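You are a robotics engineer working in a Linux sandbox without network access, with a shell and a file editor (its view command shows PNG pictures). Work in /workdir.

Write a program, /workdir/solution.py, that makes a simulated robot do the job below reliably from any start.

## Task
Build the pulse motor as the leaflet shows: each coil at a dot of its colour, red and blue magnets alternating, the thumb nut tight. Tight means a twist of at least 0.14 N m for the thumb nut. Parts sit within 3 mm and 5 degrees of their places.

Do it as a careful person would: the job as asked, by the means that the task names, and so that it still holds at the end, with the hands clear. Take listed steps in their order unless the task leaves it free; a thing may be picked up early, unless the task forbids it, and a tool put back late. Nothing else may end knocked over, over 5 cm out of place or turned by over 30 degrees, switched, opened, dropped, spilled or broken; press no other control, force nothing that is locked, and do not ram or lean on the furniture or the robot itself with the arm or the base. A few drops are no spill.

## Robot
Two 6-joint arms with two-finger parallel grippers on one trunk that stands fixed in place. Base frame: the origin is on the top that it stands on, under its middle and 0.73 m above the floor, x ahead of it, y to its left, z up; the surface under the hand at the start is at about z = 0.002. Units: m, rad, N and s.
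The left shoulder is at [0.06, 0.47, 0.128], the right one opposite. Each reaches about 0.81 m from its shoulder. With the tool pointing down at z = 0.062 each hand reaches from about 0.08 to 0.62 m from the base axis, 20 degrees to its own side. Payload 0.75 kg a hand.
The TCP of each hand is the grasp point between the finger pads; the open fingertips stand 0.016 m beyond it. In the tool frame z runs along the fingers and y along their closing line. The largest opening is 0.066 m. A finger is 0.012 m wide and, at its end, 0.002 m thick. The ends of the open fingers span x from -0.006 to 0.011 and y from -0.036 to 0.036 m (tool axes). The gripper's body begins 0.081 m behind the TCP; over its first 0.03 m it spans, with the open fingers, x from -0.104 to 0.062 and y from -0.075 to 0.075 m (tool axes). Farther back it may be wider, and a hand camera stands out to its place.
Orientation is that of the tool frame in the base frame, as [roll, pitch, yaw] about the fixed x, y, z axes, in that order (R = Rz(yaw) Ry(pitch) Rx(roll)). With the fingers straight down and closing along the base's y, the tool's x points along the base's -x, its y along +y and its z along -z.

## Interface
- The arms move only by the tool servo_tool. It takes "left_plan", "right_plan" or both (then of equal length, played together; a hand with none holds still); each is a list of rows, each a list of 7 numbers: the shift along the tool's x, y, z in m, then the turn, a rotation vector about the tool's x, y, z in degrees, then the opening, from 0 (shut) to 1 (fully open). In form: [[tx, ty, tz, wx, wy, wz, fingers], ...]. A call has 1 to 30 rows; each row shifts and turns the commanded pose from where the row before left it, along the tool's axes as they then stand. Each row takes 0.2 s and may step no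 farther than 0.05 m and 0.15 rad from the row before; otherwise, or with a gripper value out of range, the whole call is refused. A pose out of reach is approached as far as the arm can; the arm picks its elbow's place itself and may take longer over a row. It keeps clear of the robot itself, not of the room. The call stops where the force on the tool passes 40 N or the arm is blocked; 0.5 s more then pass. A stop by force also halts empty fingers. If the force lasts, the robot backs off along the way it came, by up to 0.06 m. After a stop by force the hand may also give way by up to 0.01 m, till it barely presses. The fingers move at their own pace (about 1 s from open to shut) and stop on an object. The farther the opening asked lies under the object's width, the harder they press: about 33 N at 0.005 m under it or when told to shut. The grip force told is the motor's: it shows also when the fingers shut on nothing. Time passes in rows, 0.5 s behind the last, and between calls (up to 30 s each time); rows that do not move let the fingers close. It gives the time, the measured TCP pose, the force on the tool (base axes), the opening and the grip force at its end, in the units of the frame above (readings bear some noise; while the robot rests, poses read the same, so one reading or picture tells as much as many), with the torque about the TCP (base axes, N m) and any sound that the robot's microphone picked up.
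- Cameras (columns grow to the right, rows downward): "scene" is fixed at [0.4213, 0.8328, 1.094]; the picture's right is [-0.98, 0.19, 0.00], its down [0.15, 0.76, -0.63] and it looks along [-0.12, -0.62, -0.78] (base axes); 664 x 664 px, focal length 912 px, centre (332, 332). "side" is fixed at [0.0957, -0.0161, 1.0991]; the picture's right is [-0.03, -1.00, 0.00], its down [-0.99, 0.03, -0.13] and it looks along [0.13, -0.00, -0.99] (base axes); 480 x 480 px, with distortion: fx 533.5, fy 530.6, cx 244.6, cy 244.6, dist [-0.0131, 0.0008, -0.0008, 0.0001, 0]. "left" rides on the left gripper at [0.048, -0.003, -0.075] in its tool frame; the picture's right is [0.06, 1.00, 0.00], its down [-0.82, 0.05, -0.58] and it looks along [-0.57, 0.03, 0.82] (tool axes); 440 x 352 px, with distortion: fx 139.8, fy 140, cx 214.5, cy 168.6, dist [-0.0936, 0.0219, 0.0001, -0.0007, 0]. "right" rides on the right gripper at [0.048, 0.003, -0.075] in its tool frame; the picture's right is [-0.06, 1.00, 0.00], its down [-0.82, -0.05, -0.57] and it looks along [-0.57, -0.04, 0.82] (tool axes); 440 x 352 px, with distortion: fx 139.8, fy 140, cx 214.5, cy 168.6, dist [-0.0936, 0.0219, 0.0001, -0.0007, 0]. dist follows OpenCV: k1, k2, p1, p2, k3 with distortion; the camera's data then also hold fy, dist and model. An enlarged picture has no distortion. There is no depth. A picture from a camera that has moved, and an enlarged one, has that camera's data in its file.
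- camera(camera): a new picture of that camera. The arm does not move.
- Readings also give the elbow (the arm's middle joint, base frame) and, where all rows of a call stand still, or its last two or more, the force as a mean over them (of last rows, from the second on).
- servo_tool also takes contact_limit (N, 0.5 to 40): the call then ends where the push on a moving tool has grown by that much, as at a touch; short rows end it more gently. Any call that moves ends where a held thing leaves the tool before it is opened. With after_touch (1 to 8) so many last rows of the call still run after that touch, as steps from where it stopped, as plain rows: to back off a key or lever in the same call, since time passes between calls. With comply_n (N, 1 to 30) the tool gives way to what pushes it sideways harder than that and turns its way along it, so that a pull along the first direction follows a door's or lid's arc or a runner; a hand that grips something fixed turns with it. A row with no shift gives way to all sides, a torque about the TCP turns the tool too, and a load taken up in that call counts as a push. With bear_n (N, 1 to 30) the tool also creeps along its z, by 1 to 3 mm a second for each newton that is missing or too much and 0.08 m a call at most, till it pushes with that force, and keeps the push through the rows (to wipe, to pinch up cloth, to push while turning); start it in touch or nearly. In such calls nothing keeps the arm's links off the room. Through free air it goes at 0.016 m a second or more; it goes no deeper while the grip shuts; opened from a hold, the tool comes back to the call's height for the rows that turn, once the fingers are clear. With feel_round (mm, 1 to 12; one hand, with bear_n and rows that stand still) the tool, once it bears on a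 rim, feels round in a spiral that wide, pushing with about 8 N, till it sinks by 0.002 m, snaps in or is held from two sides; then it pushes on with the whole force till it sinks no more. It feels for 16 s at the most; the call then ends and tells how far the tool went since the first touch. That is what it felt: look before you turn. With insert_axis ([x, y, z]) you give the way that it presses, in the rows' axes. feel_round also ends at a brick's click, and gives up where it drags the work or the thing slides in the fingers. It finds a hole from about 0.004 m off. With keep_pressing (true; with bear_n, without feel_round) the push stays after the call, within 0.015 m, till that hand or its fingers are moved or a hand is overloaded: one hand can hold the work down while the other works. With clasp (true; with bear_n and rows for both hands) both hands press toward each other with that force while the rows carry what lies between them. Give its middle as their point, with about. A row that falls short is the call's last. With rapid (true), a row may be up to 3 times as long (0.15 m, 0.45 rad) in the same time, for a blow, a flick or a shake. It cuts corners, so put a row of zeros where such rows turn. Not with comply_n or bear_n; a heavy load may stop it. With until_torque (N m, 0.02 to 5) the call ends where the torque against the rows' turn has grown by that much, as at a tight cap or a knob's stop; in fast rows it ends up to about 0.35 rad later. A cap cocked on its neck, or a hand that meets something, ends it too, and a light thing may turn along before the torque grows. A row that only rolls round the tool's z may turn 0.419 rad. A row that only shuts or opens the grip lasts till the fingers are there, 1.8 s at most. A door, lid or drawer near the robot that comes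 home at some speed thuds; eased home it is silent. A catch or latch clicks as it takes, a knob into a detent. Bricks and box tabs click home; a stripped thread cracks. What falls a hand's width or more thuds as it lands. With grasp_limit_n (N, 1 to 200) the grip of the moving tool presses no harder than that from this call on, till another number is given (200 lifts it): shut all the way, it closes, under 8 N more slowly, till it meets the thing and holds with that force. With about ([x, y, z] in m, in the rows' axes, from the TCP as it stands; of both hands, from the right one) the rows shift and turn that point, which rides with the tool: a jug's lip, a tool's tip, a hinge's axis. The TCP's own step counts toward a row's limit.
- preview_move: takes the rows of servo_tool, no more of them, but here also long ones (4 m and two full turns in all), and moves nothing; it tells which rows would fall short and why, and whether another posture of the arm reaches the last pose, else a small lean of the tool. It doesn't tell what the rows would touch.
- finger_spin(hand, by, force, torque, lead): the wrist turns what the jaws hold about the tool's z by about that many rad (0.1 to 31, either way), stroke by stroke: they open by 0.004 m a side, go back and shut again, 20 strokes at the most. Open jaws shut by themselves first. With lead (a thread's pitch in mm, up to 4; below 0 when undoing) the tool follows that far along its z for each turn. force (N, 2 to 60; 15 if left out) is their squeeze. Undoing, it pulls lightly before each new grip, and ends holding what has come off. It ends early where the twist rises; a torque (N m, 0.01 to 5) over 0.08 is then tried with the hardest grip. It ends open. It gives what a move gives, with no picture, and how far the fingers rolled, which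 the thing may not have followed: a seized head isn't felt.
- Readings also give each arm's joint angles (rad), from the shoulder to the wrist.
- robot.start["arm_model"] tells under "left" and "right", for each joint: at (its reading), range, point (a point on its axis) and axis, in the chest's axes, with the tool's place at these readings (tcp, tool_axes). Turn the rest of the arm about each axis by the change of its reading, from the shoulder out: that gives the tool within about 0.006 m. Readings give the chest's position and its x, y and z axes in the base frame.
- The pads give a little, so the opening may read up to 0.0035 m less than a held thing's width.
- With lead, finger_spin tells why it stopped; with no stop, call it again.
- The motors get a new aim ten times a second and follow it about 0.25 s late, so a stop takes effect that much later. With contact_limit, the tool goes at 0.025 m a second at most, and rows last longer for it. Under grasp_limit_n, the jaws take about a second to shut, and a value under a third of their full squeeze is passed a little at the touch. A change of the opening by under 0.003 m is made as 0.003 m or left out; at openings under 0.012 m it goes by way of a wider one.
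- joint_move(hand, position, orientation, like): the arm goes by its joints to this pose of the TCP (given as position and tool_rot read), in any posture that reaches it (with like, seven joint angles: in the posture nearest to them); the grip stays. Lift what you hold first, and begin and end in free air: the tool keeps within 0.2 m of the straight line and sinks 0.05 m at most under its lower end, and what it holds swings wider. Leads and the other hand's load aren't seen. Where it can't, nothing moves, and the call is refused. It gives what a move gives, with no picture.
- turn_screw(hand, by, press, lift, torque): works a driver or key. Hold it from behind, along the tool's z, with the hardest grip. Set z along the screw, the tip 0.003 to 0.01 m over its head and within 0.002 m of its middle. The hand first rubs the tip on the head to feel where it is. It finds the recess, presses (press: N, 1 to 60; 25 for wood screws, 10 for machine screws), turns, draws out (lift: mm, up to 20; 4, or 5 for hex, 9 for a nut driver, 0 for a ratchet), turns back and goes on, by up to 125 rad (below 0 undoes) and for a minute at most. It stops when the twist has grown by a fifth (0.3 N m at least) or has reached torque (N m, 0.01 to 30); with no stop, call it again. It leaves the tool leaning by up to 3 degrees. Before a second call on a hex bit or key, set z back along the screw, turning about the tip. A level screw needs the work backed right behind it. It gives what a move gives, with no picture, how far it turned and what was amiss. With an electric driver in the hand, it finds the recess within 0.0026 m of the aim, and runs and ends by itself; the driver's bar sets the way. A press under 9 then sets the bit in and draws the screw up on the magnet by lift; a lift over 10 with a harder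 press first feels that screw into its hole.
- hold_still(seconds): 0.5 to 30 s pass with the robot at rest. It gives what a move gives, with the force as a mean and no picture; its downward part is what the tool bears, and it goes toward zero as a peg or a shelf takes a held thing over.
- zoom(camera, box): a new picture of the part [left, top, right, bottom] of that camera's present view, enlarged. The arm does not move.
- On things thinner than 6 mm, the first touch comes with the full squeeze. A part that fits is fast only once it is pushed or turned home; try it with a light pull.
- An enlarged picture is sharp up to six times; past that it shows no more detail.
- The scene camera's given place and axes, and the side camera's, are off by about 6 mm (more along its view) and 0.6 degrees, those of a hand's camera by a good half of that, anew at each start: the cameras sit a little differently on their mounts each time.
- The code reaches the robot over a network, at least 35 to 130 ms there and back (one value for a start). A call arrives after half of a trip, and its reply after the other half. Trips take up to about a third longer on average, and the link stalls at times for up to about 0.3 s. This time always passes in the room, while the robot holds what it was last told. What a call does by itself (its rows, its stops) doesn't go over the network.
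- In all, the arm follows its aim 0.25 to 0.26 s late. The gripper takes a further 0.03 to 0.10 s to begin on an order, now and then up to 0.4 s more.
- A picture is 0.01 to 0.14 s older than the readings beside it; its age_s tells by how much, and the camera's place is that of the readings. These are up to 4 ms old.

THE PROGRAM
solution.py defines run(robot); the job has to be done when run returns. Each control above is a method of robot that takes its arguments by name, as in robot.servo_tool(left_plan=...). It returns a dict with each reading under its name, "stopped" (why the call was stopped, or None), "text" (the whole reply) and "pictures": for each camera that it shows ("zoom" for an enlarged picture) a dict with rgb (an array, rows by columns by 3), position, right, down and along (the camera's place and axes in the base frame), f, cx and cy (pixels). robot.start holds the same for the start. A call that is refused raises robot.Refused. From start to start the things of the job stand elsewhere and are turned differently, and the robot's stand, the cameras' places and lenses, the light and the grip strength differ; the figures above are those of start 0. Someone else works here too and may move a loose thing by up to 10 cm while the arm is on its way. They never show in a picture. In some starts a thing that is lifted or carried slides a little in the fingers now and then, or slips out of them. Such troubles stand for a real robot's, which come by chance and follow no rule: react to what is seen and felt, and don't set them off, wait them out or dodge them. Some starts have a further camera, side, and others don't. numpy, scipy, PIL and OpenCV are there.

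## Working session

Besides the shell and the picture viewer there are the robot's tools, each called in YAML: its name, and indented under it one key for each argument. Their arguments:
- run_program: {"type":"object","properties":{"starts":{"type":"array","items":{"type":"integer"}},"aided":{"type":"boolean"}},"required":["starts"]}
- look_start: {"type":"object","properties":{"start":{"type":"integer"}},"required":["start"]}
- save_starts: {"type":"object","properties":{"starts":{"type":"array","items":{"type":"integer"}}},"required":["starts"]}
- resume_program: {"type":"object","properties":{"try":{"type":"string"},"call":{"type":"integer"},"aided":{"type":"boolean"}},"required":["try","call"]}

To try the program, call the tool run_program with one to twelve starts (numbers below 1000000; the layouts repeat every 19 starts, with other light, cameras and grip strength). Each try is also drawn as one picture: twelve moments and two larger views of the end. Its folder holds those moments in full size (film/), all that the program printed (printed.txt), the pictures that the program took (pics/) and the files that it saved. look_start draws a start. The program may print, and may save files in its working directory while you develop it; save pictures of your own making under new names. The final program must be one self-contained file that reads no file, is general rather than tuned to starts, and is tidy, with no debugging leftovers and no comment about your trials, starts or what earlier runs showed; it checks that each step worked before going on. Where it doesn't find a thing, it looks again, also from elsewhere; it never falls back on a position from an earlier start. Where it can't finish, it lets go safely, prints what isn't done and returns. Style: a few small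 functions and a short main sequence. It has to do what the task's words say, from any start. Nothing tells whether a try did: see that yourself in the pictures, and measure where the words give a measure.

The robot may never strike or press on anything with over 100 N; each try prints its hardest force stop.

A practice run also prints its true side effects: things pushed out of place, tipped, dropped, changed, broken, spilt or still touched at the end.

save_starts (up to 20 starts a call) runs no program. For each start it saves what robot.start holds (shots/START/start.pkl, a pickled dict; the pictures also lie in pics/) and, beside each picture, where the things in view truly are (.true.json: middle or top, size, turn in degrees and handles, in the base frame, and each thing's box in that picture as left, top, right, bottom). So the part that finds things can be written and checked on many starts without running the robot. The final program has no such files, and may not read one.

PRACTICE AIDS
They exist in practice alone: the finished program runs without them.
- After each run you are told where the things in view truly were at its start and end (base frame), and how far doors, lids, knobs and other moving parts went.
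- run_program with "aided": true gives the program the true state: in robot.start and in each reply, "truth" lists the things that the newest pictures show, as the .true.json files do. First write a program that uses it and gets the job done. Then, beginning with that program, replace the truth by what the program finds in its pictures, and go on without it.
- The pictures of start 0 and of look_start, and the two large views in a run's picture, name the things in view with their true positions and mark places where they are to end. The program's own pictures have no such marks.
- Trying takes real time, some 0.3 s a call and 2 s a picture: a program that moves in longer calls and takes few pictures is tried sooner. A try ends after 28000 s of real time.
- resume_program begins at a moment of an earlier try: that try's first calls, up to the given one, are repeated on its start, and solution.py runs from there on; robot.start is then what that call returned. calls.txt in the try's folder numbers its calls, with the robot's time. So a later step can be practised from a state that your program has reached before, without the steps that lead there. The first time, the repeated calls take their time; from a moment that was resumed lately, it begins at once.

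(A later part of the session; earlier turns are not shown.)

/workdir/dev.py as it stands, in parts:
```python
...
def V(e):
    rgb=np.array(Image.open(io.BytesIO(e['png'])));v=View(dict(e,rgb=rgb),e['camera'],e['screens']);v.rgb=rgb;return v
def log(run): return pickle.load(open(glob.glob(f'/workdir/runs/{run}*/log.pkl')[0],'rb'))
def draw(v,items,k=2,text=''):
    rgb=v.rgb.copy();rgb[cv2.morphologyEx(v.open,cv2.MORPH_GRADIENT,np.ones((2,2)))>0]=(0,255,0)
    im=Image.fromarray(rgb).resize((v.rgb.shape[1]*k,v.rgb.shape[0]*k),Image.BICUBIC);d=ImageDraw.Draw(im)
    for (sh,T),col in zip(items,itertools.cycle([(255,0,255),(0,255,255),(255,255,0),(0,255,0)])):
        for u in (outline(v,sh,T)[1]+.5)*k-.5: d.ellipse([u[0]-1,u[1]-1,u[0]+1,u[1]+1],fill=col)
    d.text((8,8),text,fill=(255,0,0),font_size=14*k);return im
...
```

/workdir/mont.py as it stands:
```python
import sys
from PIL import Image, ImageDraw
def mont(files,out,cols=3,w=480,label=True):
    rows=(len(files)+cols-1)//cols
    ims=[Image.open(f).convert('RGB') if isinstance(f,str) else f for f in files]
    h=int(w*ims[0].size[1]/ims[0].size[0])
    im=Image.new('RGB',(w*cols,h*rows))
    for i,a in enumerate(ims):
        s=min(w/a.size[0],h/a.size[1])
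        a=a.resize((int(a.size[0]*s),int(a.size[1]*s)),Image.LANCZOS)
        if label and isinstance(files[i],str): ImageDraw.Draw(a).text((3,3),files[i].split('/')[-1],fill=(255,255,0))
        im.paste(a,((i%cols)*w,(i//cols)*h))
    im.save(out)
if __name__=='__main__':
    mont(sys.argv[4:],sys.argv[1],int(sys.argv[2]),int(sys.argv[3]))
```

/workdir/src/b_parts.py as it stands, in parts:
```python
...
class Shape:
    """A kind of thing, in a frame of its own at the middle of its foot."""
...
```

run_program:
  starts: [1,2,3,4,6,7]

```text
start 1: the program ran to its end; ended at 468 s after 292 calls; force stops 0; side effects: pm coil2 is still touched; picture: runs/013_start1/film.png
truly, at the start (base frame, m): stator base middle [0.372, -0.061, 0.047], turned 178.0 degrees; yellow stator coil middle [0.214, 0.046, 0.013], turned 81.0 degrees; green stator coil middle [0.309, 0.25, 0.013], turned -124.0 degrees; white stator coil middle [0.411, 0.099, 0.013], turned -142.0 degrees; yellow stator coil middle [0.386, 0.224, 0.013], turned 117.0 degrees; green stator coil middle [0.245, 0.206, 0.013], turned 95.0 degrees; white stator coil middle [0.293, 0.114, 0.013], turned -103.0 degrees; brass spacer middle [0.132, 0.222, 0.013], turned -69.0 degrees; magnet rotor middle [0.251, -0.296, 0.016], turned 22.0 degrees; red magnet plug middle [0.116, -0.007, 0.012], turned 79.0 degrees; blue magnet plug middle [0.029, -0.141, 0.012], turned -56.0 degrees; red magnet plug middle [0.242, -0.126, 0.014], turned -134.0 degrees; blue magnet plug middle [0.152, -0.088, 0.013], turned 26.0 degrees; thrust collar middle [0.17, 0.292, 0.007], turned 74.0 degrees; thumb nut middle [0.408, 0.316, 0.011], turned 148.0 degrees; leaflet middle [0.569, 0.01, 0.133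], turned -90.0 degrees
truly, at the end (base frame, m): stator base middle [0.372, -0.124, 0.047], turned 174.0 degrees; yellow stator coil middle [0.324, -0.127, 0.029], turned 35.0 degrees; green stator coil middle [0.399, -0.092, 0.029], turned -98.0 degrees; white stator coil middle [0.342, 0.428, 0.138], turned -92.0 degrees; yellow stator coil middle [0.419, -0.136, 0.029], turned -19.0 degrees; green stator coil middle [0.344, -0.171, 0.029], turned 109.0 degrees; white stator coil middle [0.391, -0.175, 0.029], turned 162.0 degrees; brass spacer middle [0.372, -0.132, 0.031], turned -134.0 degrees; magnet rotor middle [0.251, -0.296, 0.016], turned 22.0 degrees; red magnet plug middle [0.116, -0.007, 0.012], turned 79.0 degrees; blue magnet plug middle [0.029, -0.141, 0.012], turned -56.0 degrees; red magnet plug middle [0.242, -0.126, 0.014], turned -134.0 degrees; blue magnet plug middle [0.152, -0.088, 0.013], turned 26.0 degrees; thrust collar middle [0.17, 0.292, 0.007], turned 74.0 degrees; thumb nut middle [0.408, 0.316, 0.011], turned 148.0 degrees; fuse cartridge middle [0.37, 0.448, 0.018], turned -90.0 degrees
een coil q [0.92, 0.49, 0.51, 0.49]]
  load [ 0.22 -0.08 -0.57 -0.09 -0.39  0.04] 32.8
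   [pic 92 base q [0.84, 0.53, 0.85, 0.85]]
  host [-0.66  0.05  1.13 -0.17  0.15  0.06] [ 369.3  -128.45    3.2 ]
   [pic 93 green coil q [0.97, 0.97, 0.46, 0.5]]
  load [ 0.02  0.01 -0.04  0.08  0.2  -0.04] 32.8
   sink [ 1.33 -0.65 26.  ] [-1.1, 2.7, 0.8]
   sink [-2.17  0.84 19.7 ] [2.8, -3.8, 1.3]
   sink [ 0.39  0.95 18.16] [-5.3, 10.2, -0.2]
   sink [ 0.15 -0.59 17.35] [-5.5, 6.8, -0.3]
   sink [ 0.15 -0.59 17.35] [-5.8, 9.1, 2.3]
   sink [ 0.37 -0.96 18.1 ] [-3.3, 4.8, 6.4]
   sink [-0.35  0.23  7.45] [0.9, -3.7, 1.8]
   [pic 94 green coil q [0.88]]
  placed (array([ 0.8 , -0.01, -1.57]), np.float64(0.1))
STATE s6 250 406.9
white coil cost 2.6 left lean 23 None call 250
   [pic 95 white coil q [0.93, 0.2, 0.15]]
  seen [-0.07 -2.65  0.33 -5.04  0.17 -0.  ] [406.19 102.55   1.41]
  at [-0.23  1.15 -1.07]
   [pic 96 white coil q [0.96, 0.96, 0.39, 0.47]]
  load [-0.58 -0.05  0.16  0.01 -0.3  -0.01] 32.9
   [pic 97 base q [0.84, 0.71, 0.85, 0.84]]
  host [ 0.89 -0.7  -2.82 -0.07 -0.12  0.03] [ 368.48 -127.68    0.38]
   [pic 98 white coil q [0.38, 0.49, 0.4] NONE]
Trying again: the white coil does not show in the hand.
   at call 260
STATE t261 261 422.9
   [pic 99 base q [0.85, 0.73, 0.85, 0.85]]
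  host [-0.87  1.02  1.25  0.25  0.02 -0.01] [ 369.26 -128.78    1.62]
   [pic 100 white coil q [0.4, 0.48, 0.46] NONE]
Trying again: the white coil does not show in the hand.
   at call 267
STATE t268 268 432.6
   [pic 101 base q [0.88, 0.74, 0.87, 0.88]]
  host [ 0.27 -1.2   0.53 -0.2  -0.05  0.07] [ 369.09 -127.56    2.15]
   [pic 102 white coil q [0.39, 0.49, 0.47] NONE]
Trying again: the white coil does not show in the hand.
   at call 274
STATE t275 275 442.0
   [pic 103 base q [0.85, 0.72, 0.85, 0.85]]
  host [-0.26 -0.21 -0.76  0.01 -0.06  0.04] [ 369.36 -127.37    1.4 ]
   [pic 104 white coil q [0.37, 0.48, 0.39, 0.4] NONE]
Trying again: the white coil does not show in the hand.
   at call 281
STATE t282 282 451.5
   [pic 105 base q [0.84, 0.7, 0.83, 0.83]]
  host [ 0.45  0.92  1.07  0.1   0.12 -0.07] [ 368.84 -128.25    2.47]
   [pic 106 white coil q [0.42, 0.49, 0.4, 0.23] NONE]
Trying again: the white coil does not show in the hand.
   at call 288
STATE t289 289 460.9
Stopped: the white coil could not be fitted. Not done: white coil, rotor, red magnet, red magnet, blue magnet, blue magnet, collar, thumb nut.
calls 292 pics 107 sim t 468.0 real 766 in calls 677

start 2: the program ran to its end; ended at 763 s after 494 calls; force stops 0; side effects: pm nut is still touched; picture: runs/013_start2/film.png
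truly, at the start (base frame, m): stator base middle [0.336, -0.076, 0.047], turned -84.0 degrees; yellow stator coil middle [0.137, -0.038, 0.011], turned -48.0 degrees; green stator coil middle [0.35, 0.162, 0.013], turned -172.0 degrees; white stator coil middle [0.476, 0.093, 0.013], turned -53.0 degrees; yellow stator coil middle [0.489, 0.173, 0.013], turned -180.0 degrees; green stator coil middle [0.205, 0.127, 0.013], turned -24.0 degrees; white stator coil middle [0.361, 0.082, 0.013], turned -50.0 degrees; brass spacer middle [0.27, 0.07, 0.015], turned 75.0 degrees; magnet rotor middle [0.342, -0.287, 0.016], turned -79.0 degrees; red magnet plug middle [0.465, -0.048, 0.014], turned -165.0 degrees; blue magnet plug middle [0.15, -0.282, 0.012], turned 170.0 degrees; red magnet plug middle [0.187, 0.025, 0.012], turned -135.0 degrees; blue magnet plug middle [0.157, -0.106, 0.012], turned 90.0 degrees; thrust collar middle [0.226, 0.195, 0.007], turned -61.0 degrees; thumb nut middle [0.383, 0.221, 0.011], turned 33.0 degrees; terminal nut middle [0.335, 0.33, 0.011], turned -90.0 degrees
truly, at the end (base frame, m): stator base middle [0.265, -0.027, 0.047], turned -90.0 degrees; yellow stator coil middle [0.272, -0.075, 0.029], turned -17.0 degrees; green stator coil middle [0.231, -0.003, 0.029], turned 48.0 degrees; white stator coil middle [0.231, -0.051, 0.029], turned -63.0 degrees; yellow stator coil middle [0.272, 0.021, 0.029], turned 90.0 degrees; green stator coil middle [0.314, -0.051, 0.029], turned 67.0 degrees; white stator coil middle [0.314, -0.003, 0.029], turned 41.0 degrees; brass spacer middle [0.272, -0.027, 0.031], turned 65.0 degrees; magnet rotor middle [0.272, -0.027, 0.058], turned -50.0 degrees; red magnet plug middle [0.308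, 0.004, 0.059], turned 150.0 degrees; blue magnet plug middle [0.241, 0.01, 0.059], turned 172.0 degrees; red magnet plug middle [0.235, -0.057, 0.059], turned -154.0 degrees; blue magnet plug middle [0.302, -0.064, 0.059], turned 67.0 degrees; thrust collar middle [0.273, -0.027, 0.077], turned 26.0 degrees; thumb nut middle [0.272, -0.027, 0.091], turned 46.0 degrees; leaflet middle [0.63, -0.049, 0.133], turned -89.0 degrees
0.  ] [382.89 219.71   2.72]
  at [0.33 0.89 0.86]
   [pic 133 thumb nut q [0.8, 0.77, 0.8, 0.77]]
  load [-0.86 -0.14  0.02 -0.09 -0.81  0.  ] 26.1
   [pic 134 rotor q [0.79, 0.79, 0.79, 0.75]]
  host [   1.05   -0.59   -0.91   -0.03   -0.42 -178.91] [271.43 -34.18  43.14]
   [pic 135 thumb nut q [0.79, 0.78, 0.75, 0.77]]
  load [ 0.14  0.02  2.73 -0.38  0.33 -0.01] 26.1
   [pic 136 thumb nut q [0.74, 0.74, 0.74, 0.74]]
  load [-0.06  0.01  0.12  0.02  0.13 -0.  ] 26.0
   sink [ 1.25  1.15 11.38] [1.1, -3.3, 1.5]
   sink [-1.33  0.45 10.  ] [-4.3, 10.7, -2.0]
   sink [-0.34  0.32  9.91] [-5.8, 12.0, 0.3]
   sink [-0.34  0.32  9.91] [-3.8, 7.8, 3.4]
   sink [-0.22 -1.1   9.27] [-5.1, 9.9, 2.9]
   sink [-0.17 -1.23  8.81] [1.8, -2.5, 13.2]
   [pic 137 thumb nut q [0.82, 0.56, 0.3, 0.55]]
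  nut [1.24 0.65 8.39] tilt 0.3 friction 0.08 gap 26.200000000000003 21.2 call 430
   [pic 138 thumb nut q [0.73, 0.73, 0.73, 0.73]]
  nut [1.24 0.83 7.93] tilt 0.3 friction 0.09 gap 26.200000000000003 22.3 call 440
   [pic 139 thumb nut q [0.81, 0.83, 0.83, 0.4]]
  nut [1.46 0.44 6.18] tilt 0.4 friction 0.08 gap 26.200000000000003 22.1 call 451
   [pic 140 thumb nut q [0.77, 0.77, 0.77, 0.77]]
  nut [-1.61 -1.72  4.18] tilt 0.5 friction 0.06 gap 26.200000000000003 21.8 call 459
   [pic 141 thumb nut q [0.76, 0.76, 0.75, 0.46]]
  nut [-1.7  -1.46  4.01] tilt 0.4 friction 0.03 gap 26.1 21.5 call 468
   [pic 142 thumb nut q [0.77, 0.55, 0.46, 0.29]]
  nut [-1.69 -1.48  2.86] tilt 0.3 friction 0.1 gap 26.0 21.4 call 476
   <478 servo_tool left joints allow a turn about the tool's z of: [2.094, -3.84] | stopped in row 9 (left hand): the torque grew by the amount asked; the commanded pose is now the measured one>
   [pic 143 thumb nut q [0.73, 0.73, 0.72, 0.73]]
  nut [-2.09 -2.38  1.44] tilt 0.5 friction 0.06 gap 26.0 21.9 call 486
  twists [0.   0.18 0.16 0.19 0.2  0.07 0.15 0.19 0.2 ]
Traceback (most recent call last):
  File "solution.py", line 1029, in dev_run
    try: main(spy)
         ~~~~^^^^^
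  File "solution.py", line 985, in run
    fit(bench, to_do[0])
    ~~~^^^^^^^^^^^^^^^^^
  File "solution.py", line 958, in fit
    return tighten(bench, arm, seat)
  File "solution.py", line 935, in tighten
    return release(arm)
  File "solution.py", line 829, in release
    T, grasp = arm.tool() @ arm.load.pose, arm.tool()
                            ^^^^^^^^^^^^^
AttributeError: 'NoneType' object has no attribute 'pose'

calls 494 pics 144 sim t 762.8 real 1277 in calls 1172

start 3: the program ran to its end; ended at 1024 s after 676 calls; force stops 0; side effects: none; picture: runs/013_start3/film.png
truly, at the start (base frame, m): stator base middle [0.326, 0.006, 0.047], turned -90.0 degrees; yellow stator coil middle [0.116, 0.044, 0.011], turned 58.0 degrees; green stator coil middle [0.255, 0.217, 0.013], turned -24.0 degrees; white stator coil middle [0.438, 0.154, 0.013], turned -6.0 degrees; yellow stator coil middle [0.387, 0.235, 0.013], turned -11.0 degrees; green stator coil middle [0.083, 0.234, 0.011], turned 102.0 degrees; white stator coil middle [0.195, 0.11, 0.012], turned 125.0 degrees; brass spacer middle [0.53, 0.275, 0.013], turned 167.0 degrees; magnet rotor middle [0.415, -0.234, 0.016], turned 24.0 degrees; red magnet plug middle [0.186, -0.256, 0.012], turned 20.0 degrees; blue magnet plug middle [0.29, -0.232, 0.014], turned 34.0 degrees; red magnet plug middle [0.473, -0.056, 0.014], turned 3.0 degrees; blue magnet plug middle [0.285, -0.102, 0.014], turned 25.0 degrees; thrust collar middle [0.349, 0.15, 0.007], turned -135.0 degrees; thumb nut middle [0.432, 0.308, 0.011], turned 172.0 degrees; terminal nut middle [0.335, 0.38, 0.011], turned -90.0 degrees
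truly, at the end (base frame, m): stator base middle [0.326, 0.007, 0.047], turned -90.0 degrees; yellow stator coil middle [0.333, -0.041, 0.029], turned -43.0 degrees; green stator coil middle [0.374, -0.017, 0.029], turned 17.0 degrees; white stator coil middle [0.374, 0.03, 0.029], turned 33.0 degrees; yellow stator coil middle [0.333, 0.054, 0.029], turned -143.0 degrees; green stator coil middle [0.291, 0.03, 0.029], turned 11.0 degrees; white stator coil middle [0.291, -0.017, 0.029], turned 145.0 degrees; brass spacer middle [0.333, 0.007, 0.031], turned 127.0 degrees; magnet rotor middle [0.333, 0.006, 0.058], turned -61.0 degrees; red magnet plug middle [0.291, -0.017, 0.059], turned 20.0 degrees; blue magnet plug middle [0.356, -0.036, 0.059], turned 44.0 degrees; red magnet plug middle [0.374, 0.03, 0.059], turned 5.0 degrees; blue magnet plug middle [0.31, 0.048, 0.059], turned 35.0 degrees; thrust collar middle [0.333, 0.007, 0.077], turned -47.0 degrees; thumb nut middle [0.333, 0.007, 0.098], turned -114.0 degrees; voltmeter middle [0.303, 0.448, 0.014], turned -86.0 degrees
l 377
   [pic 124 collar q [0.99]]
  seen [ 0.82 -1.45  0.53 -0.13 -0.34  0.  ] [352.63 148.41   2.22]
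  at [0.97 0.55 1.1 ]
   [pic 125 collar q [0.93, 0.93, 0.94, 0.93]]
  load [ 0.49 -0.33 -0.66  0.2  -0.44 -0.  ] 20.8
   [pic 126 rotor q [0.83, 0.83, 0.83, 0.83]]
  host [-1.45  1.41  0.28  0.41  0.12 -1.7 ] [336.84   5.79  44.3 ]
   [pic 127 collar q [0.94, 0.96, 0.94, 0.94]]
  load [ 0.    0.01 -0.21  0.    0.01  0.  ] 20.8
   sink [-0.82 -0.69 20.84] [-2.9, 3.8, -0.7]
   sink [ 0.54  0.41 17.93] [-4.6, 9.1, -1.1]
   sink [-0.36  0.64 15.36] [-5.4, 7.9, -2.0]
   sink [ 0.26 -0.39 14.33] [-4.3, 7.3, -0.9]
   sink [ 0.26 -0.39 14.33] [0.1, 1.0, 3.5]
   sink [-0.22 -0.43 11.63] [-3.2, 5.1, 0.5]
   [pic 128 collar q [0.85]]
  placed (array([ 0.87, -0.72, -0.07]), np.float64(0.2))
STATE s13 401 567.4
thumb nut cost 1.0 left lean 0 None call 401
   [pic 129 thumb nut q [0.9, 0.15]]
  seen [ 0.26  1.29 -0.95  0.03  0.13  0.  ] [436.85 308.02   3.21]
  at [-0.32 -0.27 -0.12]
   [pic 130 thumb nut q [0.85, 0.85, 0.68, 0.85]]
  load [-0.21 -0.37  0.63  0.21 -0.34  0.  ] 25.9
   [pic 131 rotor q [0.78, 0.78, 0.78, 0.78]]
  host [0.27 0.09 0.05 0.61 0.16 0.01] [336.65   5.59  44.35]
   [pic 132 thumb nut q [0.85, 0.85, 0.57, 0.85]]
  load [ 0.08 -0.   -0.13 -0.15 -0.11 -0.  ] 25.9
   [pic 133 thumb nut q [0.85, 0.85, 0.86, 0.86]]
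  load [-0.05  0.01  0.18 -0.09  0.37 -0.  ] 25.9
   sink [-0.21  1.43  9.81] [0.3, 2.0, 2.4]
   sink [-0.6   1.22  8.61] [0.5, 2.8, 4.7]
   sink [-0.6   1.22  8.61] [-3.4, 8.0, 5.1]
   sink [-0.6   1.21  9.21] [-6.2, 11.0, 6.0]
   sink [-0.6   1.21  8.56] [-9.6, 17.3, 7.5]
   [pic 134 thumb nut q [0.25, 0.22, 0.25, 0.27] NONE]
Trying again: the thumb nut does not sit on the shaft.
   at call 432
STATE t433 433 609.3
   [pic 137 thumb nut q [0.3, 0.33] NONE]
   [pic 143 thumb nut q [0.54, 0.38] NONE]
Trying again: no thumb nut is to be seen.
   at call 510
STATE t511 511 767.1
   [pic 178 thumb nut q [0.45, 0.44] NONE]
   [pic 182 thumb nut q [0.43, 0.45] NONE]
Trying again: no thumb nut is to be seen.
   at call 572
STATE t573 573 864.5
   [pic 198 thumb nut q [0.42, 0.34] NONE]
   [pic 203 thumb nut q [0.41, 0.41] NONE]
Trying again: no thumb nut is to be seen.
   at call 630
STATE t631 631 950.4
   [pic 232 thumb nut q [0.63, 0.7]]
Trying again: no hand can get at the thumb nut.
   at call 672
STATE t673 673 1016.0
Stopped: the thumb nut could not be fitted. Not done: thumb nut.
calls 676 pics 233 sim t 1024.0 real 1475 in calls 1361

start 4: the program ran to its end; ended at 751 s after 488 calls; force stops 0; side effects: pm nut is still touched; picture: runs/013_start4/film.png
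truly, at the start (base frame, m): stator base middle [0.341, -0.055, 0.047], turned -99.0 degrees; yellow stator coil middle [0.148, 0.088, 0.012], turned -73.0 degrees; green stator coil middle [0.275, 0.212, 0.013], turned -48.0 degrees; white stator coil middle [0.43, 0.095, 0.013], turned 1.0 degrees; yellow stator coil middle [0.417, 0.18, 0.013], turned 33.0 degrees; green stator coil middle [0.137, 0.163, 0.011], turned -90.0 degrees; white stator coil middle [0.374, 0.108, 0.013], turned 159.0 degrees; brass spacer middle [0.252, 0.282, 0.014], turned 70.0 degrees; magnet rotor middle [0.307, -0.279, 0.016], turned -111.0 degrees; red magnet plug middle [0.063, -0.139, 0.012], turned -11.0 degrees; blue magnet plug middle [0.423, -0.247, 0.014], turned -160.0 degrees; red magnet plug middle [0.163, 0.017, 0.014], turned -110.0 degrees; blue magnet plug middle [0.175, -0.153, 0.014], turned 161.0 degrees; thrust collar middle [0.085, 0.265, 0.005], turned -154.0 degrees; thumb nut middle [0.419, 0.264, 0.011], turned 91.0 degrees; terminal nut middle [0.35, 0.33, 0.011], turned -90.0 degrees
truly, at the end (base frame, m): stator base middle [0.34, -0.062, 0.047], turned -107.0 degrees; yellow stator coil middle [0.333, -0.11, 0.029], turned -100.0 degrees; green stator coil middle [0.314, -0.029, 0.029], turned -5.0 degrees; white stator coil middle [0.301, -0.075, 0.029], turned -116.0 degrees; yellow stator coil middle [0.362, -0.018, 0.029], turned 26.0 degrees; green stator coil middle [0.38, -0.099, 0.029], turned -28.0 degrees; white stator coil middle [0.394, -0.053, 0.029], turned 111.0 degrees; brass spacer middle [0.348, -0.064, 0.031], turned 123.0 degrees; magnet rotor middle [0.347, -0.064, 0.058], turned -108.0 degrees; red magnet plug middle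 [0.363, -0.018, 0.059], turned -20.0 degrees; blue magnet plug middle [0.302, -0.049, 0.059], turned -137.0 degrees; red magnet plug middle [0.333, -0.109, 0.059], turned -138.0 degrees; blue magnet plug middle [0.393, -0.079, 0.059], turned 120.0 degrees; thrust collar middle [0.348, -0.064, 0.077], turned 15.0 degrees; thumb nut middle [0.348, -0.064, 0.091], turned -162.0 degrees; fuse cartridge middle [0.37, 0.398, 0.018], turned -90.0 degrees
 3.12] [1.1, 0.3, 14.5]
   sink [ 1.6  -1.5   2.85] [0.6, 0.8, 14.4]
thumb nut cost 1.1 right lean 0 None call 402
   [pic 129 thumb nut q [0.88]]
  seen [ 1.1  -0.14 -0.91  0.   -0.35 -0.  ] [182.37  -2.3    2.93]
  at [ 0.02 -0.22  0.44]
   [pic 130 thumb nut q [0.88, 0.85, 0.86, 0.86]]
  load [ 0.42 -0.1  -0.32 -0.38  0.04 -0.  ] 25.9
   [pic 131 rotor q [0.8, 0.79, 0.8, 0.62]]
  host [0.21 0.55 0.08 0.14 0.4  0.25] [345.35 -57.5   44.8 ]
   [pic 132 thumb nut q [0.85, 0.85, 0.86, 0.88]]
  load [ 0.02 -0.03  0.    0.16  0.2   0.04] 25.9
   [pic 133 thumb nut q [0.88, 0.88, 0.88, 0.88]]
  load [ 0.03  0.01 -0.01 -0.03 -0.08  0.  ] 25.9
   sink [ 1.14  0.2  12.92] [0.0, 0.5, 1.1]
   sink [-0.89 -0.05 10.43] [0.2, 1.2, 2.0]
   sink [ 0.99 -0.64  9.42] [-1.7, -1.9, 1.1]
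   sink [ 0.1  -0.16  7.91] [-3.1, -5.4, 1.9]
   [pic 134 thumb nut q [0.82, 0.82, 0.82, 0.53]]
  nut [ 0.45 -0.23  7.43] tilt 0.2 friction 0.08 gap 25.9 29.0 call 432
   [pic 135 thumb nut q [0.82, 0.79, 0.82, 0.41]]
  nut [-1.01  0.95  6.43] tilt 0.4 friction 0.06 gap 25.9 28.9 call 440
   [pic 136 thumb nut q [0.81, 0.82, 0.83, 0.36]]
  nut [-1.94  1.58  4.86] tilt 0.3 friction 0.02 gap 25.9 29.2 call 448
   [pic 137 thumb nut q [0.73, 0.74, 0.73, 0.74]]
  nut [-3.6  -0.65  4.36] tilt 2.1 friction 0.07 gap 25.9 28.9 call 458
   [pic 138 thumb nut q [0.8, 0.81, 0.82, 0.59]]
  nut [-5.4  -0.75  2.9 ] tilt 0.4 friction 0.07 gap 25.9 28.9 call 466
   [pic 139 thumb nut q [0.86, 0.86, 0.51, 0.48]]
  nut [-6.01 -1.36  1.95] tilt 1.5 friction 0.04 gap 25.9 28.5 call 478
   <480 servo_tool right joints allow a turn about the tool's z of: [2.269, -3.665] | stopped in row 8 (right hand): the torque grew by the amount asked; the commanded pose is now the measured one>
   [pic 140 thumb nut q [0.84, 0.84, 0.84, 0.45]]
  nut [-7.19 -0.95  0.92] tilt 0.4 friction 0.01 gap 25.9 28.8 call 487
  twists [0.   0.28]
Traceback (most recent call last):
  File "solution.py", line 1029, in dev_run
    try: main(spy)
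         ~~~~^^^^^
  File "solution.py", line 985, in run
    fit(bench, to_do[0])
    ~~~^^^^^^^^^^^^^^^^^
  File "solution.py", line 958, in fit
    return tighten(bench, arm, seat)
  File "solution.py", line 935, in tighten
    return release(arm)
  File "solution.py", line 829, in release
    T, grasp = arm.tool() @ arm.load.pose, arm.tool()
                            ^^^^^^^^^^^^^
AttributeError: 'NoneType' object has no attribute 'pose'

calls 488 pics 141 sim t 750.5 real 1224 in calls 1132

start 6: the program ran to its end; ended at 706 s after 504 calls; force stops 0; side effects: pm nut is still touched; picture: runs/013_start6/film.png
truly, at the start (base frame, m): stator base middle [0.281, -0.053, 0.047], turned -92.0 degrees; yellow stator coil middle [0.11, -0.032, 0.011], turned 53.0 degrees; green stator coil middle [0.223, 0.097, 0.013], turned -5.0 degrees; white stator coil middle [0.41, 0.073, 0.013], turned -10.0 degrees; yellow stator coil middle [0.435, 0.157, 0.013], turned -85.0 degrees; green stator coil middle [0.299, 0.192, 0.013], turned -117.0 degrees; white stator coil middle [0.296, 0.102, 0.013], turned -146.0 degrees; brass spacer middle [0.503, 0.296, 0.013], turned -130.0 degrees; magnet rotor middle [0.094, -0.167, 0.015], turned -92.0 degrees; red magnet plug middle [0.436, 0.005, 0.014], turned 67.0 degrees; blue magnet plug middle [0.252, -0.298, 0.014], turned 132.0 degrees; red magnet plug middle [0.142, 0.088, 0.012], turned 126.0 degrees; blue magnet plug middle [0.429, -0.1, 0.014], turned -96.0 degrees; thrust collar middle [0.4, 0.219, 0.007], turned -150.0 degrees; thumb nut middle [0.453, 0.283, 0.011], turned -10.0 degrees; terminal nut middle [0.285, 0.33, 0.011], turned -90.0 degrees
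truly, at the end (base frame, m): stator base middle [0.281, -0.057, 0.047], turned -98.0 degrees; yellow stator coil middle [0.282, -0.106, 0.029], turned 15.0 degrees; green stator coil middle [0.326, -0.088, 0.029], turned 47.0 degrees; white stator coil middle [0.333, -0.04, 0.029], turned -108.0 degrees; yellow stator coil middle [0.296, -0.01, 0.029], turned -73.0 degrees; green stator coil middle [0.251, -0.029, 0.029], turned -74.0 degrees; white stator coil middle [0.244, -0.076, 0.029], turned -115.0 degrees; brass spacer middle [0.289, -0.059, 0.031], turned -157.0 degrees; magnet rotor middle [0.289, -0.058, 0.058], turned -115.0 degrees; red magnet plug middle [0.246, -0.038, 0.059], turned 152.0 degrees; blue magnet plug middle [0.31, -0.014, 0.059], turned 149.0 degrees; red magnet plug middle [0.332, -0.078, 0.059], turned 78.0 degrees; blue magnet plug middle [0.268, -0.101, 0.059], turned -94.0 degrees; thrust collar middle [0.289, -0.058, 0.077], turned 114.0 degrees; thumb nut middle [0.289, -0.058, 0.091], turned 93.0 degrees; fuse cartridge middle [0.37, 0.398, 0.018], turned -90.0 degrees
7.3, 13.8]
thumb nut cost 1.1 right lean 0 None call 419
   [pic 127 thumb nut q [0.89, 0.21, 0.2]]
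  seen [-0.99  0.25  2.5   0.35 -0.92 -0.  ] [179.48  29.61   5.08]
  at [-0.17 -0.97  0.45]
   [pic 128 thumb nut q [0.91, 0.92, 0.92, 0.68]]
  load [ 0.01  0.25 -0.39 -0.68 -0.66 -0.  ] 25.9
   [pic 129 rotor q [0.85, 0.85, 0.85, 0.85]]
  host [ -0.61  -0.43  -1.14   0.43  -0.28 179.  ] [292.02 -52.95  43.96]
   [pic 130 thumb nut q [0.91, 0.89, 0.49, 0.91]]
  load [-0.02 -0.    0.04  0.05 -0.02  0.  ] 25.9
   [pic 131 thumb nut q [0.92, 0.92, 0.92, 0.67]]
  load [ 0.01  0.03  0.02 -0.26  0.08 -0.  ] 25.9
   sink [ 0.69 -0.88  9.49] [-1.2, -0.4, 1.1]
   sink [ 0.35 -0.59  8.95] [-3.5, -6.6, -0.5]
   sink [ 0.16 -0.93  8.58] [-4.0, -7.3, 2.4]
   [pic 132 thumb nut q [0.93, 0.92, 0.94, 0.93]]
  nut [ 0.02 -0.42  7.37] tilt 0.4 friction 0.04 gap 26.200000000000003 22.7 call 447
   [pic 133 thumb nut q [0.77, 0.78, 0.77, 0.49]]
  nut [-0.1  -0.96  6.72] tilt 0.6 friction 0.05 gap 26.200000000000003 23.3 call 455
   [pic 134 thumb nut q [0.82, 0.82, 0.42, 0.34]]
  nut [ 0.07 -2.21  5.23] tilt 0.5 friction 0.01 gap 26.200000000000003 22.8 call 466
   [pic 135 thumb nut q [0.83, 0.83, 0.83, 0.41]]
  nut [ 1.18 -3.39  4.48] tilt 0.6 friction 0.07 gap 26.200000000000003 22.4 call 474
   [pic 136 thumb nut q [0.78, 0.78, 0.79, 0.79]]
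  nut [ 1.7  -5.64  3.27] tilt 0.2 friction 0.05 gap 25.9 23.5 call 482
   [pic 137 thumb nut q [0.81, 0.81, 0.81, 0.38]]
  nut [ 1.89 -6.59  2.55] tilt 0.4 friction 0.01 gap 25.9 23.0 call 491
   <493 servo_tool right joints allow a turn about the tool's z of: [2.269, -3.665] | stopped in row 7 (right hand): the torque grew by the amount asked; the commanded pose is now the measured one>
   [pic 138 thumb nut q [0.79, 0.8, 0.8, 0.36]]
  nut [ 1.69 -6.72  1.61] tilt 0.2 friction 0.05 gap 26.200000000000003 23.2 call 502
  twists [0.   0.17 0.22]
Traceback (most recent call last):
  File "solution.py", line 1029, in dev_run
    try: main(spy)
         ~~~~^^^^^
  File "solution.py", line 985, in run
    fit(bench, to_do[0])
    ~~~^^^^^^^^^^^^^^^^^
  File "solution.py", line 958, in fit
    return tighten(bench, arm, seat)
  File "solution.py", line 935, in tighten
    return release(arm)
  File "solution.py", line 829, in release
    T, grasp = arm.tool() @ arm.load.pose, arm.tool()
                            ^^^^^^^^^^^^^
AttributeError: 'NoneType' object has no attribute 'pose'

calls 504 pics 139 sim t 706.4 real 1225 in calls 1137

start 7: the program ran to its end; ended at 1079 s after 711 calls; force stops 0; side effects: none; picture: runs/013_start7/film.png
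truly, at the start (base frame, m): stator base middle [0.316, -0.018, 0.047], turned -100.0 degrees; yellow stator coil middle [0.197, 0.114, 0.012], turned -107.0 degrees; green stator coil middle [0.34, 0.256, 0.013], turned -73.0 degrees; white stator coil middle [0.398, 0.183, 0.013], turned -73.0 degrees; yellow stator coil middle [0.474, 0.196, 0.013], turned 98.0 degrees; green stator coil middle [0.199, 0.192, 0.012], turned -122.0 degrees; white stator coil middle [0.275, 0.138, 0.013], turned -128.0 degrees; brass spacer middle [0.259, 0.287, 0.015], turned -80.0 degrees; magnet rotor middle [0.348, -0.309, 0.016], turned 102.0 degrees; red magnet plug middle [0.465, 0.0, 0.014], turned 172.0 degrees; blue magnet plug middle [0.284, -0.146, 0.014], turned 88.0 degrees; red magnet plug middle [0.131, -0.331, 0.012], turned 43.0 degrees; blue magnet plug middle [0.481, -0.189, 0.014], turned -82.0 degrees; thrust collar middle [0.452, 0.053, 0.007], turned -114.0 degrees; thumb nut middle [0.397, 0.253, 0.011], turned 96.0 degrees; leaflet middle [0.619, 0.01, 0.133], turned -90.0 degrees
truly, at the end (base frame, m): stator base middle [0.313, -0.018, 0.047], turned -102.0 degrees; yellow stator coil middle [0.33, 0.027, 0.029], turned -29.0 degrees; green stator coil middle [0.285, 0.012, 0.029], turned 146.0 degrees; white stator coil middle [0.275, -0.035, 0.029], turned -55.0 degrees; yellow stator coil middle [0.311, -0.067, 0.029], turned 56.0 degrees; green stator coil middle [0.356, -0.052, 0.029], turned -43.0 degrees; white stator coil middle [0.366, -0.005, 0.029], turned -69.0 degrees; brass spacer middle [0.32, -0.02, 0.031], turned -80.0 degrees; magnet rotor middle [0.32, -0.02, 0.058], turned 79.0 degrees; red magnet plug middle [0.367, -0.029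, 0.059], turned 141.0 degrees; blue magnet plug middle [0.329, 0.027, 0.059], turned 88.0 degrees; red magnet plug middle [0.273, -0.01, 0.059], turned -17.0 degrees; blue magnet plug middle [0.311, -0.067, 0.059], turned -54.0 degrees; thrust collar middle [0.321, -0.02, 0.077], turned -125.0 degrees; thumb nut middle [0.321, -0.02, 0.092], turned -71.0 degrees; voltmeter middle [0.303, 0.448, 0.014], turned -86.0 degrees
 -17.05  43.19]
   [pic 126 collar q [0.91, 0.91, 0.91, 0.91]]
  load [ 0.07  0.02 -0.22 -0.05  0.09  0.  ] 20.5
   sink [ 0.17  0.79 19.95] [3.4, -4.7, 1.5]
   sink [ 0.34  0.47 18.84] [-3.9, 7.6, -1.0]
   sink [-0.46 -0.31 16.63] [-6.1, 10.9, -2.4]
   sink [ 0.43 -0.57 16.62] [-1.8, 2.1, 2.8]
   sink [ 0.76 -0.27 14.34] [1.2, -2.2, 1.7]
   sink [-0.56  1.21  8.45] [-2.5, 6.5, -0.9]
   [pic 127 collar q [0.88]]
  placed (array([-0.33, -0.32, -0.29]), np.float64(0.1))
STATE s13 390 530.9
thumb nut cost 1.3 left lean 0 None call 390
   [pic 128 thumb nut q [0.85]]
  seen [ 0.51 -1.05  0.96 -3.5  -2.71 -0.  ] [401.   255.92   3.06]
  at [-0.01  0.72 -0.28]
   [pic 129 thumb nut q [0.88, 0.88, 0.44, 0.89]]
  load [ 0.23  0.02  0.96  0.62  0.59 -0.05] 25.8
   [pic 130 rotor q [0.8, 0.8, 0.8, 0.8]]
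  host [ -0.39  -0.49   0.89  -0.31   0.13 179.01] [328.24 -17.47  44.09]
   [pic 131 thumb nut q [0.92, 0.9, 0.61, 0.9]]
  load [ 0.06  0.02 -0.05 -0.08  0.03  0.  ] 25.8
   [pic 132 thumb nut q [0.84, 0.85, 0.85, 0.85]]
  load [-0.07 -0.01  0.02 -0.04 -0.1  -0.  ] 25.8
   sink [-0.27 -0.29 10.14] [-5.4, 9.8, -2.0]
   sink [ 0.24 -1.23  9.57] [-0.1, 0.1, 1.0]
   sink [ 0.47 -0.27  8.27] [5.1, -8.9, 10.2]
   [pic 133 thumb nut q [0.71, 0.72, 0.7, 0.6]]
  nut [-0.27  0.13  6.81] tilt 0.3 friction 0.05 gap 25.8 33.2 call 418
   [pic 134 thumb nut q [0.79, 0.78, 0.77, 0.77]]
  nut [-0.48  1.    5.58] tilt 0.5 friction 0.04 gap 25.8 33.1 call 429
   [pic 135 thumb nut q [0.78, 0.78, 0.78, 0.75]]
  nut [-0.16  2.04  4.24] tilt 0.4 friction 0.09 gap 25.8 33.3 call 441
   [pic 136 thumb nut q [0.83, 0.82, 0.83, 0.53]]
  nut [-0.85  1.53  3.25] tilt 0.4 friction 0.08 gap 26.200000000000003 33.2 call 448
   [pic 137 thumb nut q [0.44, 0.45, 0.32, 0.37]]
  nut [-1.34  2.65  6.3 ] tilt 1.3 friction 0.05 gap 25.8 33.1 call 456
   [pic 138 thumb nut q [0.26, 0.33, 0.28, 0.35] NONE]
Trying again: the thumb nut does not sit on the shaft.
   at call 460
STATE t461 461 648.8
Trying again: no thumb nut is to be seen.
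   at call 528
STATE t529 529 793.3
   [pic 179 thumb nut q [0.45, 0.5] NONE]
Trying again: no thumb nut is to be seen.
   at call 589
STATE t590 590 885.6
Trying again: no thumb nut is to be seen.
   at call 646
STATE t647 647 975.8
   [pic 230 thumb nut q [0.48, 0.4] NONE]
Trying again: no thumb nut is to be seen.
   at call 707
STATE t708 708 1072.0
Stopped: the thumb nut could not be fitted. Not done: thumb nut.
calls 711 pics 241 sim t 1079.1 real 1567 in calls 1475
```

```bash
cd /workdir; for d in runs/013_*; do echo $d; grep -E "^Trying|^Stopped|twists|^calls|Error|misfit" $d/printed.txt | cut -c1-200; done
```

```text
runs/013_start1
misfit 0.8053222745201197
Trying again: the white coil does not show in the hand.
Trying again: the white coil does not show in the hand.
Trying again: the white coil does not show in the hand.
Trying again: the white coil does not show in the hand.
Trying again: the white coil does not show in the hand.
Stopped: the white coil could not be fitted. Not done: white coil, rotor, red magnet, red magnet, blue magnet, blue magnet, collar, thumb nut.
calls 292 pics 107 sim t 468.0 real 766 in calls 677
runs/013_start2
misfit 0.9142760724321319
  twists [0.   0.18 0.16 0.19 0.2  0.07 0.15 0.19 0.2 ]
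AttributeError: 'NoneType' object has no attribute 'pose'
calls 494 pics 144 sim t 762.8 real 1277 in calls 1172
runs/013_start3
misfit 0.7276555396755049
Trying again: the left arm stopped: stopped in row 6 (left hand): the held thing left the tool; the commanded pose is now the measured one.
Trying again: the red magnet cannot get there in this hold.
Trying again: the red magnet cannot get there in this hold.
Trying again: the blue magnet cannot get there in this hold.
Trying again: the blue magnet cannot get there in this hold.
Trying again: the thumb nut does not sit on the shaft.
Trying again: no thumb nut is to be seen.
Trying again: no thumb nut is to be seen.
Trying again: no thumb nut is to be seen.
Trying again: no hand can get at the thumb nut.
Stopped: the thumb nut could not be fitted. Not done: thumb nut.
calls 676 pics 233 sim t 1024.0 real 1475 in calls 1361
runs/013_start4
misfit 0.7925200084863055
Trying again: the white coil is not where it was.
  twists [0.   0.28]
AttributeError: 'NoneType' object has no attribute 'pose'
calls 488 pics 141 sim t 750.5 real 1224 in calls 1132
runs/013_start6
misfit 0.7381308927969901
Trying again: the spacer does not slide on.
Trying again: the green coil does not slide on.
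Trying again: the green coil does not slide on.
  twists [0.   0.17 0.22]
AttributeError: 'NoneType' object has no attribute 'pose'
calls 504 pics 139 sim t 706.4 real 1225 in calls 1137
runs/013_start7
misfit 0.7406382128564599
Trying again: the yellow coil does not slide on.
Trying again: the thumb nut does not sit on the shaft.
Trying again: no thumb nut is to be seen.
Trying again: no thumb nut is to be seen.
Trying again: no thumb nut is to be seen.
Trying again: no thumb nut is to be seen.
Stopped: the thumb nut could not be fitted. Not done: thumb nut.
calls 711 pics 241 sim t 1079.1 real 1567 in calls 1475
```

```bash
cd /workdir && cat > x.py <<'EOF'
from dev import *
ims=[]
for run,ids in (('013_start1',[96,98]),('013_start3',[133,134]),('013_start7',[133,136,137,138])):
    L=log(run)
    for i in ids:
        e=L[i];f=sorted(e['fits'],key=lambda f:-f[3])[:1]
        ims.append(draw(V(e),[(Shape(**x[0]),x[2]) for x in f],2,f'{run[4:]} {i} '+' '.join('%.2f'%x[3] for x in f)))
mont(ims,'v/a.png',4,440)
EOF
python3 x.py; grep -n -B12 -A22 "held thing left" runs/013_start3/printed.txt | cut -c1-200 | head -70
```

```text
141-   sink [ 0.29 -0.1  19.14] [-3.8, 6.2, -0.4]
142-   sink [ 0.37 -0.25 17.65] [-2.1, 3.9, 0.3]
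143-   sink [ 0.86  0.03 14.73] [-2.2, 6.1, 0.0]
144-   [pic 85 green coil q [0.86]]
145-  placed (array([ 0.78,  0.67, -0.61]), np.float64(0.2))
146-STATE s6 218 341.8
147-white coil cost 2.3 left lean 11 None call 218
148-   [pic 86 white coil q [0.8]]
149-  seen [ 0.83 -0.06  0.39  0.72  0.72 -0.  ] [197.41 110.81   1.38]
150-  at [ 0.64 -0.4  -0.13]
151-   [pic 87 white coil q [0.64, 0.86, 0.7, 0.86]]
152-  load [ 1.21 -0.34 -0.74  0.15  5.76  0.04] 33.0
153:   <226 servo_tool left joints allow a turn about the tool's z of: [0.698, -5.236] | stopped in row 6 (left hand): the held thing left the tool; the commanded pose is now the measured one>
154:Trying again: the left arm stopped: stopped in row 6 (left hand): the held thing left the tool; the commanded pose is now the measured one.
155-   at call 226
156-STATE t227 227 353.2
157-   [pic 89 white coil q [0.83, 0.82]]
158-white coil cost 2.4 right lean 11 None call 233
159-   [pic 90 white coil q [0.95, 0.17, 0.13]]
160-  seen [ 0.57 -1.04 -0.77  0.18 -0.21  0.  ] [122.66  50.45   0.74]
161-  at [0.32 0.5  0.01]
162-   [pic 91 white coil q [0.96, 0.97, 0.44, 0.51]]
163-  load [ 0.33  0.04  0.62  0.48 -0.39 -0.1 ] 33.0
164-   [pic 92 base q [0.83, 0.68, 0.82, 0.82]]
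165-  host [ 0.9   0.98  0.12  0.13  0.33 -0.  ] [335.91   5.38   2.98]
166-   [pic 93 white coil q [0.93, 0.54, 0.6, 0.46]]
167-  load [-0.04 -0.   -0.17  0.04 -0.01 -0.01] 33.0
168-   sink [-0.53  0.2  20.48] [-0.5, -1.5, 1.3]
169-   sink [-0.51  0.09 17.88] [-2.9, -4.9, -1.2]
170-   sink [ 0.2   0.79 17.03] [-1.3, -3.4, 1.5]
171-   sink [ 0.03 -0.77 13.46] [-2.5, -5.7, -0.7]
172-   [pic 94 white coil q [0.84]]
173-  placed (array([-0.36,  0.85,  0.4 ]), np.float64(0.1))
174-STATE s7 257 397.9
175-rotor cost 0.9 right lean 0 None call 257
176-   [pic 95 rotor q [0.97, 0.3]]
```

View /workdir/v/a.png

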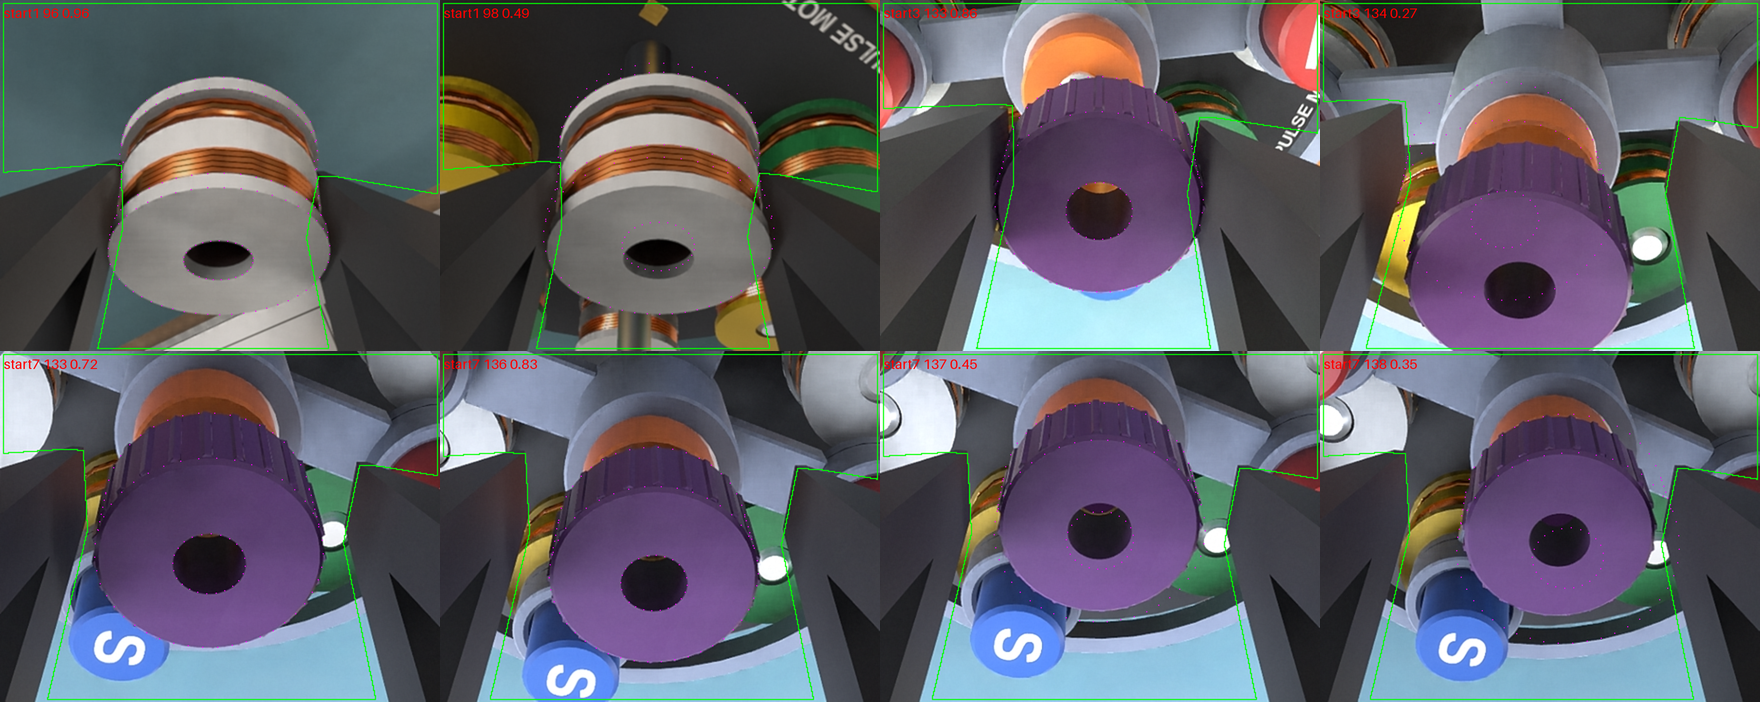

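```bash
cd /workdir && sed -n '175,290p' runs/013_start3/printed.txt | grep -vE "sink|\[pic|at call|  at \[" | cut -c1-150; for d in runs/013_*; do echo $d; python3 - $d <<'EOF'
import sys,re,numpy as np
name=''
for l in open(sys.argv[1]+'/printed.txt'):
    if ' cost ' in l: name=l.strip()
    if l.startswith('  load'):
        x=np.array(re.findall(r'-?\d+\.\d*',l),float)
        if abs(x[:3]).max()>2.3 or abs(x[3:5]).max()>2.5: print('   ',name[:40],x)
EOF
done
```

```text
rotor cost 0.9 right lean 0 None call 257
  seen [ 2.68 -0.31  0.31 -0.06 -0.03 -0.15] [ 417.58 -234.5     2.2 ]
  load [ 0.83  0.02 -0.09 -0.2   0.1  -0.28] 28.8
  host [ 0.25  0.01 -0.14  0.22 -0.01 -0.13] [335.92   5.13   2.84]
  load [-0.14  0.01  0.17  0.08  0.03  0.04] 28.8
  placed (array([-0.01,  0.09, -0.13]), np.float64(0.4))
STATE s8 278 424.9
red magnet cost 1.7 right lean 0 None call 278
  seen [ 1.37  0.41 -0.26  0.11 -0.02 -0.  ] [ 188.21 -256.09    0.09]
  load [-1.06  0.03  0.26 -0.05 -0.27  0.  ] 18.6
  host [  -0.01   -0.35   -0.78    0.45    0.3  -179.07] [335.48   4.65  43.93]
Trying again: the red magnet cannot get there in this hold.
STATE t288 288 438.6
  host [ -0.07  -0.06   0.57  -0.    -0.   -89.55] [335.56   4.62  44.5 ]
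Trying again: the red magnet cannot get there in this hold.
STATE t293 293 442.3
  host [  0.39  -0.05   0.36  -0.14  -0.06 179.05] [335.92   4.77  44.85]
  load [-0.06 -0.04  0.04  0.05  0.07  0.  ] 18.6
  placed (array([-0.13,  0.37, -1.66]), np.float64(1.6))
STATE s9 306 456.5
red magnet cost 2.0 right lean 11 None call 306
  seen [ 0.7  -0.1  -0.74  0.09  0.04 -0.  ] [475.69 -57.61   2.81]
  load [-0.03  0.02  0.33  0.03 -0.11  0.01] 18.6
  host [-0.66 -0.85 -0.23 -0.35  2.21  0.65] [336.09   5.83  44.62]
  load [ 0.08  0.02  0.23 -0.04  0.28 -0.01] 18.6
  placed (array([ 0.38,  0.12, -1.27]), np.float64(2.3))
STATE s10 330 482.6
blue magnet cost 1.5 right lean 0 None call 330
  seen [ 1.49  1.21  0.79  0.15 -0.06 -0.  ] [ 292.04 -232.66    2.24]
  load [-0.72  0.02 -0.25 -0.25 -0.04 -0.  ] 18.2
  host [  0.7    0.35  -0.21  -3.45   0.22 178.55] [335.66   5.19  44.38]
Trying again: the blue magnet cannot get there in this hold.
STATE t340 340 495.0
  host [0.25 0.2  0.04 0.03 0.05 0.04] [335.78   5.48  44.42]
Trying again: the blue magnet cannot get there in this hold.
STATE t345 345 499.1
  host [  -0.85    0.27   -0.42   -0.13   -0.2  -178.98] [334.91   5.3   44.01]
  load [ 0.06 -0.01 -0.14 -0.02  0.04 -0.  ] 18.2
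  placed (array([-1.88, -0.71,  0.95]), np.float64(0.6))
STATE s11 359 514.2
blue magnet cost 2.0 right lean 11 None call 359
  seen [ 0.11 -0.16  0.44 -0.05 -0.07  0.  ] [ 287.84 -103.17    2.37]
  load [ 2.4   0.01 -1.8  -0.23  0.36 -0.05] 18.2
  host [-0.46 -0.87  0.03 -0.15 -0.3   0.24] [334.88   6.29  44.05]
  load [ 0.07 -0.02 -0.15  0.07  0.11  0.01] 18.2
  placed (array([-2.68,  1.97,  0.65]), np.float64(1.9))
STATE s12 377 535.5
collar cost 2.0 left lean 0 None call 377
  seen [ 0.82 -1.45  0.53 -0.13 -0.34  0.  ] [352.63 148.41   2.22]
  load [ 0.49 -0.33 -0.66  0.2  -0.44 -0.  ] 20.8
  host [-1.45  1.41  0.28  0.41  0.12 -1.7 ] [336.84   5.79  44.3 ]
  load [ 0.    0.01 -0.21  0.    0.01  0.  ] 20.8
runs/013_start1
    spacer cost 2.8 left lean 34 None call 1 [ 1.28 -0.07 -2.28 -0.15 -2.74  0.08 16.4 ]
    green coil cost 3.5 right lean 43 None c [ 2.57  0.06  0.89 -0.86 -0.14  0.8  32.9 ]
runs/013_start2
    red magnet cost 2.0 right lean 11 None c [ 1.5   0.05  6.83  0.82 -0.35 -0.15 18.6 ]
    thumb nut cost 1.0 left lean 0 None call [ 1.40e-01  2.00e-02  2.73e+00 -3.80e-01  3.30e-01 -1.00e-02  2.61e+01]
runs/013_start3
    green coil cost 1.4 left lean 0 None cal [-7.00e-02 -3.00e-02  2.89e+00 -3.70e-01  1.20e-01 -0.00e+00  3.26e+01]
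    white coil cost 2.3 left lean 11 None ca [ 1.21 -0.34 -0.74  0.15  5.76  0.04 33.  ]
    blue magnet cost 2.0 right lean 11 None  [ 2.40e+00  1.00e-02 -1.80e+00 -2.30e-01  3.60e-01 -5.00e-02  1.82e+01]
runs/013_start4
runs/013_start6
    spacer cost 1.5 left lean 11 None call 9 [ -1.48   0.28   2.1   -1.01 -11.35  -0.28  16.8 ]
    spacer cost 1.5 left lean 11 None call 9 [ 0.69 -0.26 -0.04  2.27  6.33  0.86 16.8 ]
    spacer cost 1.5 left lean 11 None call 9 [ 0.52  0.16 -0.7  -0.62 -5.73 -0.16 16.8 ]
    green coil cost 1.7 right lean 11 None c [-1.04  0.12  0.87  1.12 -9.3   0.32 33.1 ]
    green coil cost 1.7 right lean 11 None c [-0.16 -0.3  -2.    2.76 -0.65  1.04 33.1 ]
    green coil cost 1.7 right lean 11 None c [ 0.17  0.39  2.02 -2.64  0.59 -0.99 33.1 ]
    green coil cost 1.7 right lean 11 None c [ 9.60e-01 -9.00e-02 -1.55e+00 -6.00e-02  8.76e+00 -1.00e-02  3.31e+01]
runs/013_start7
```

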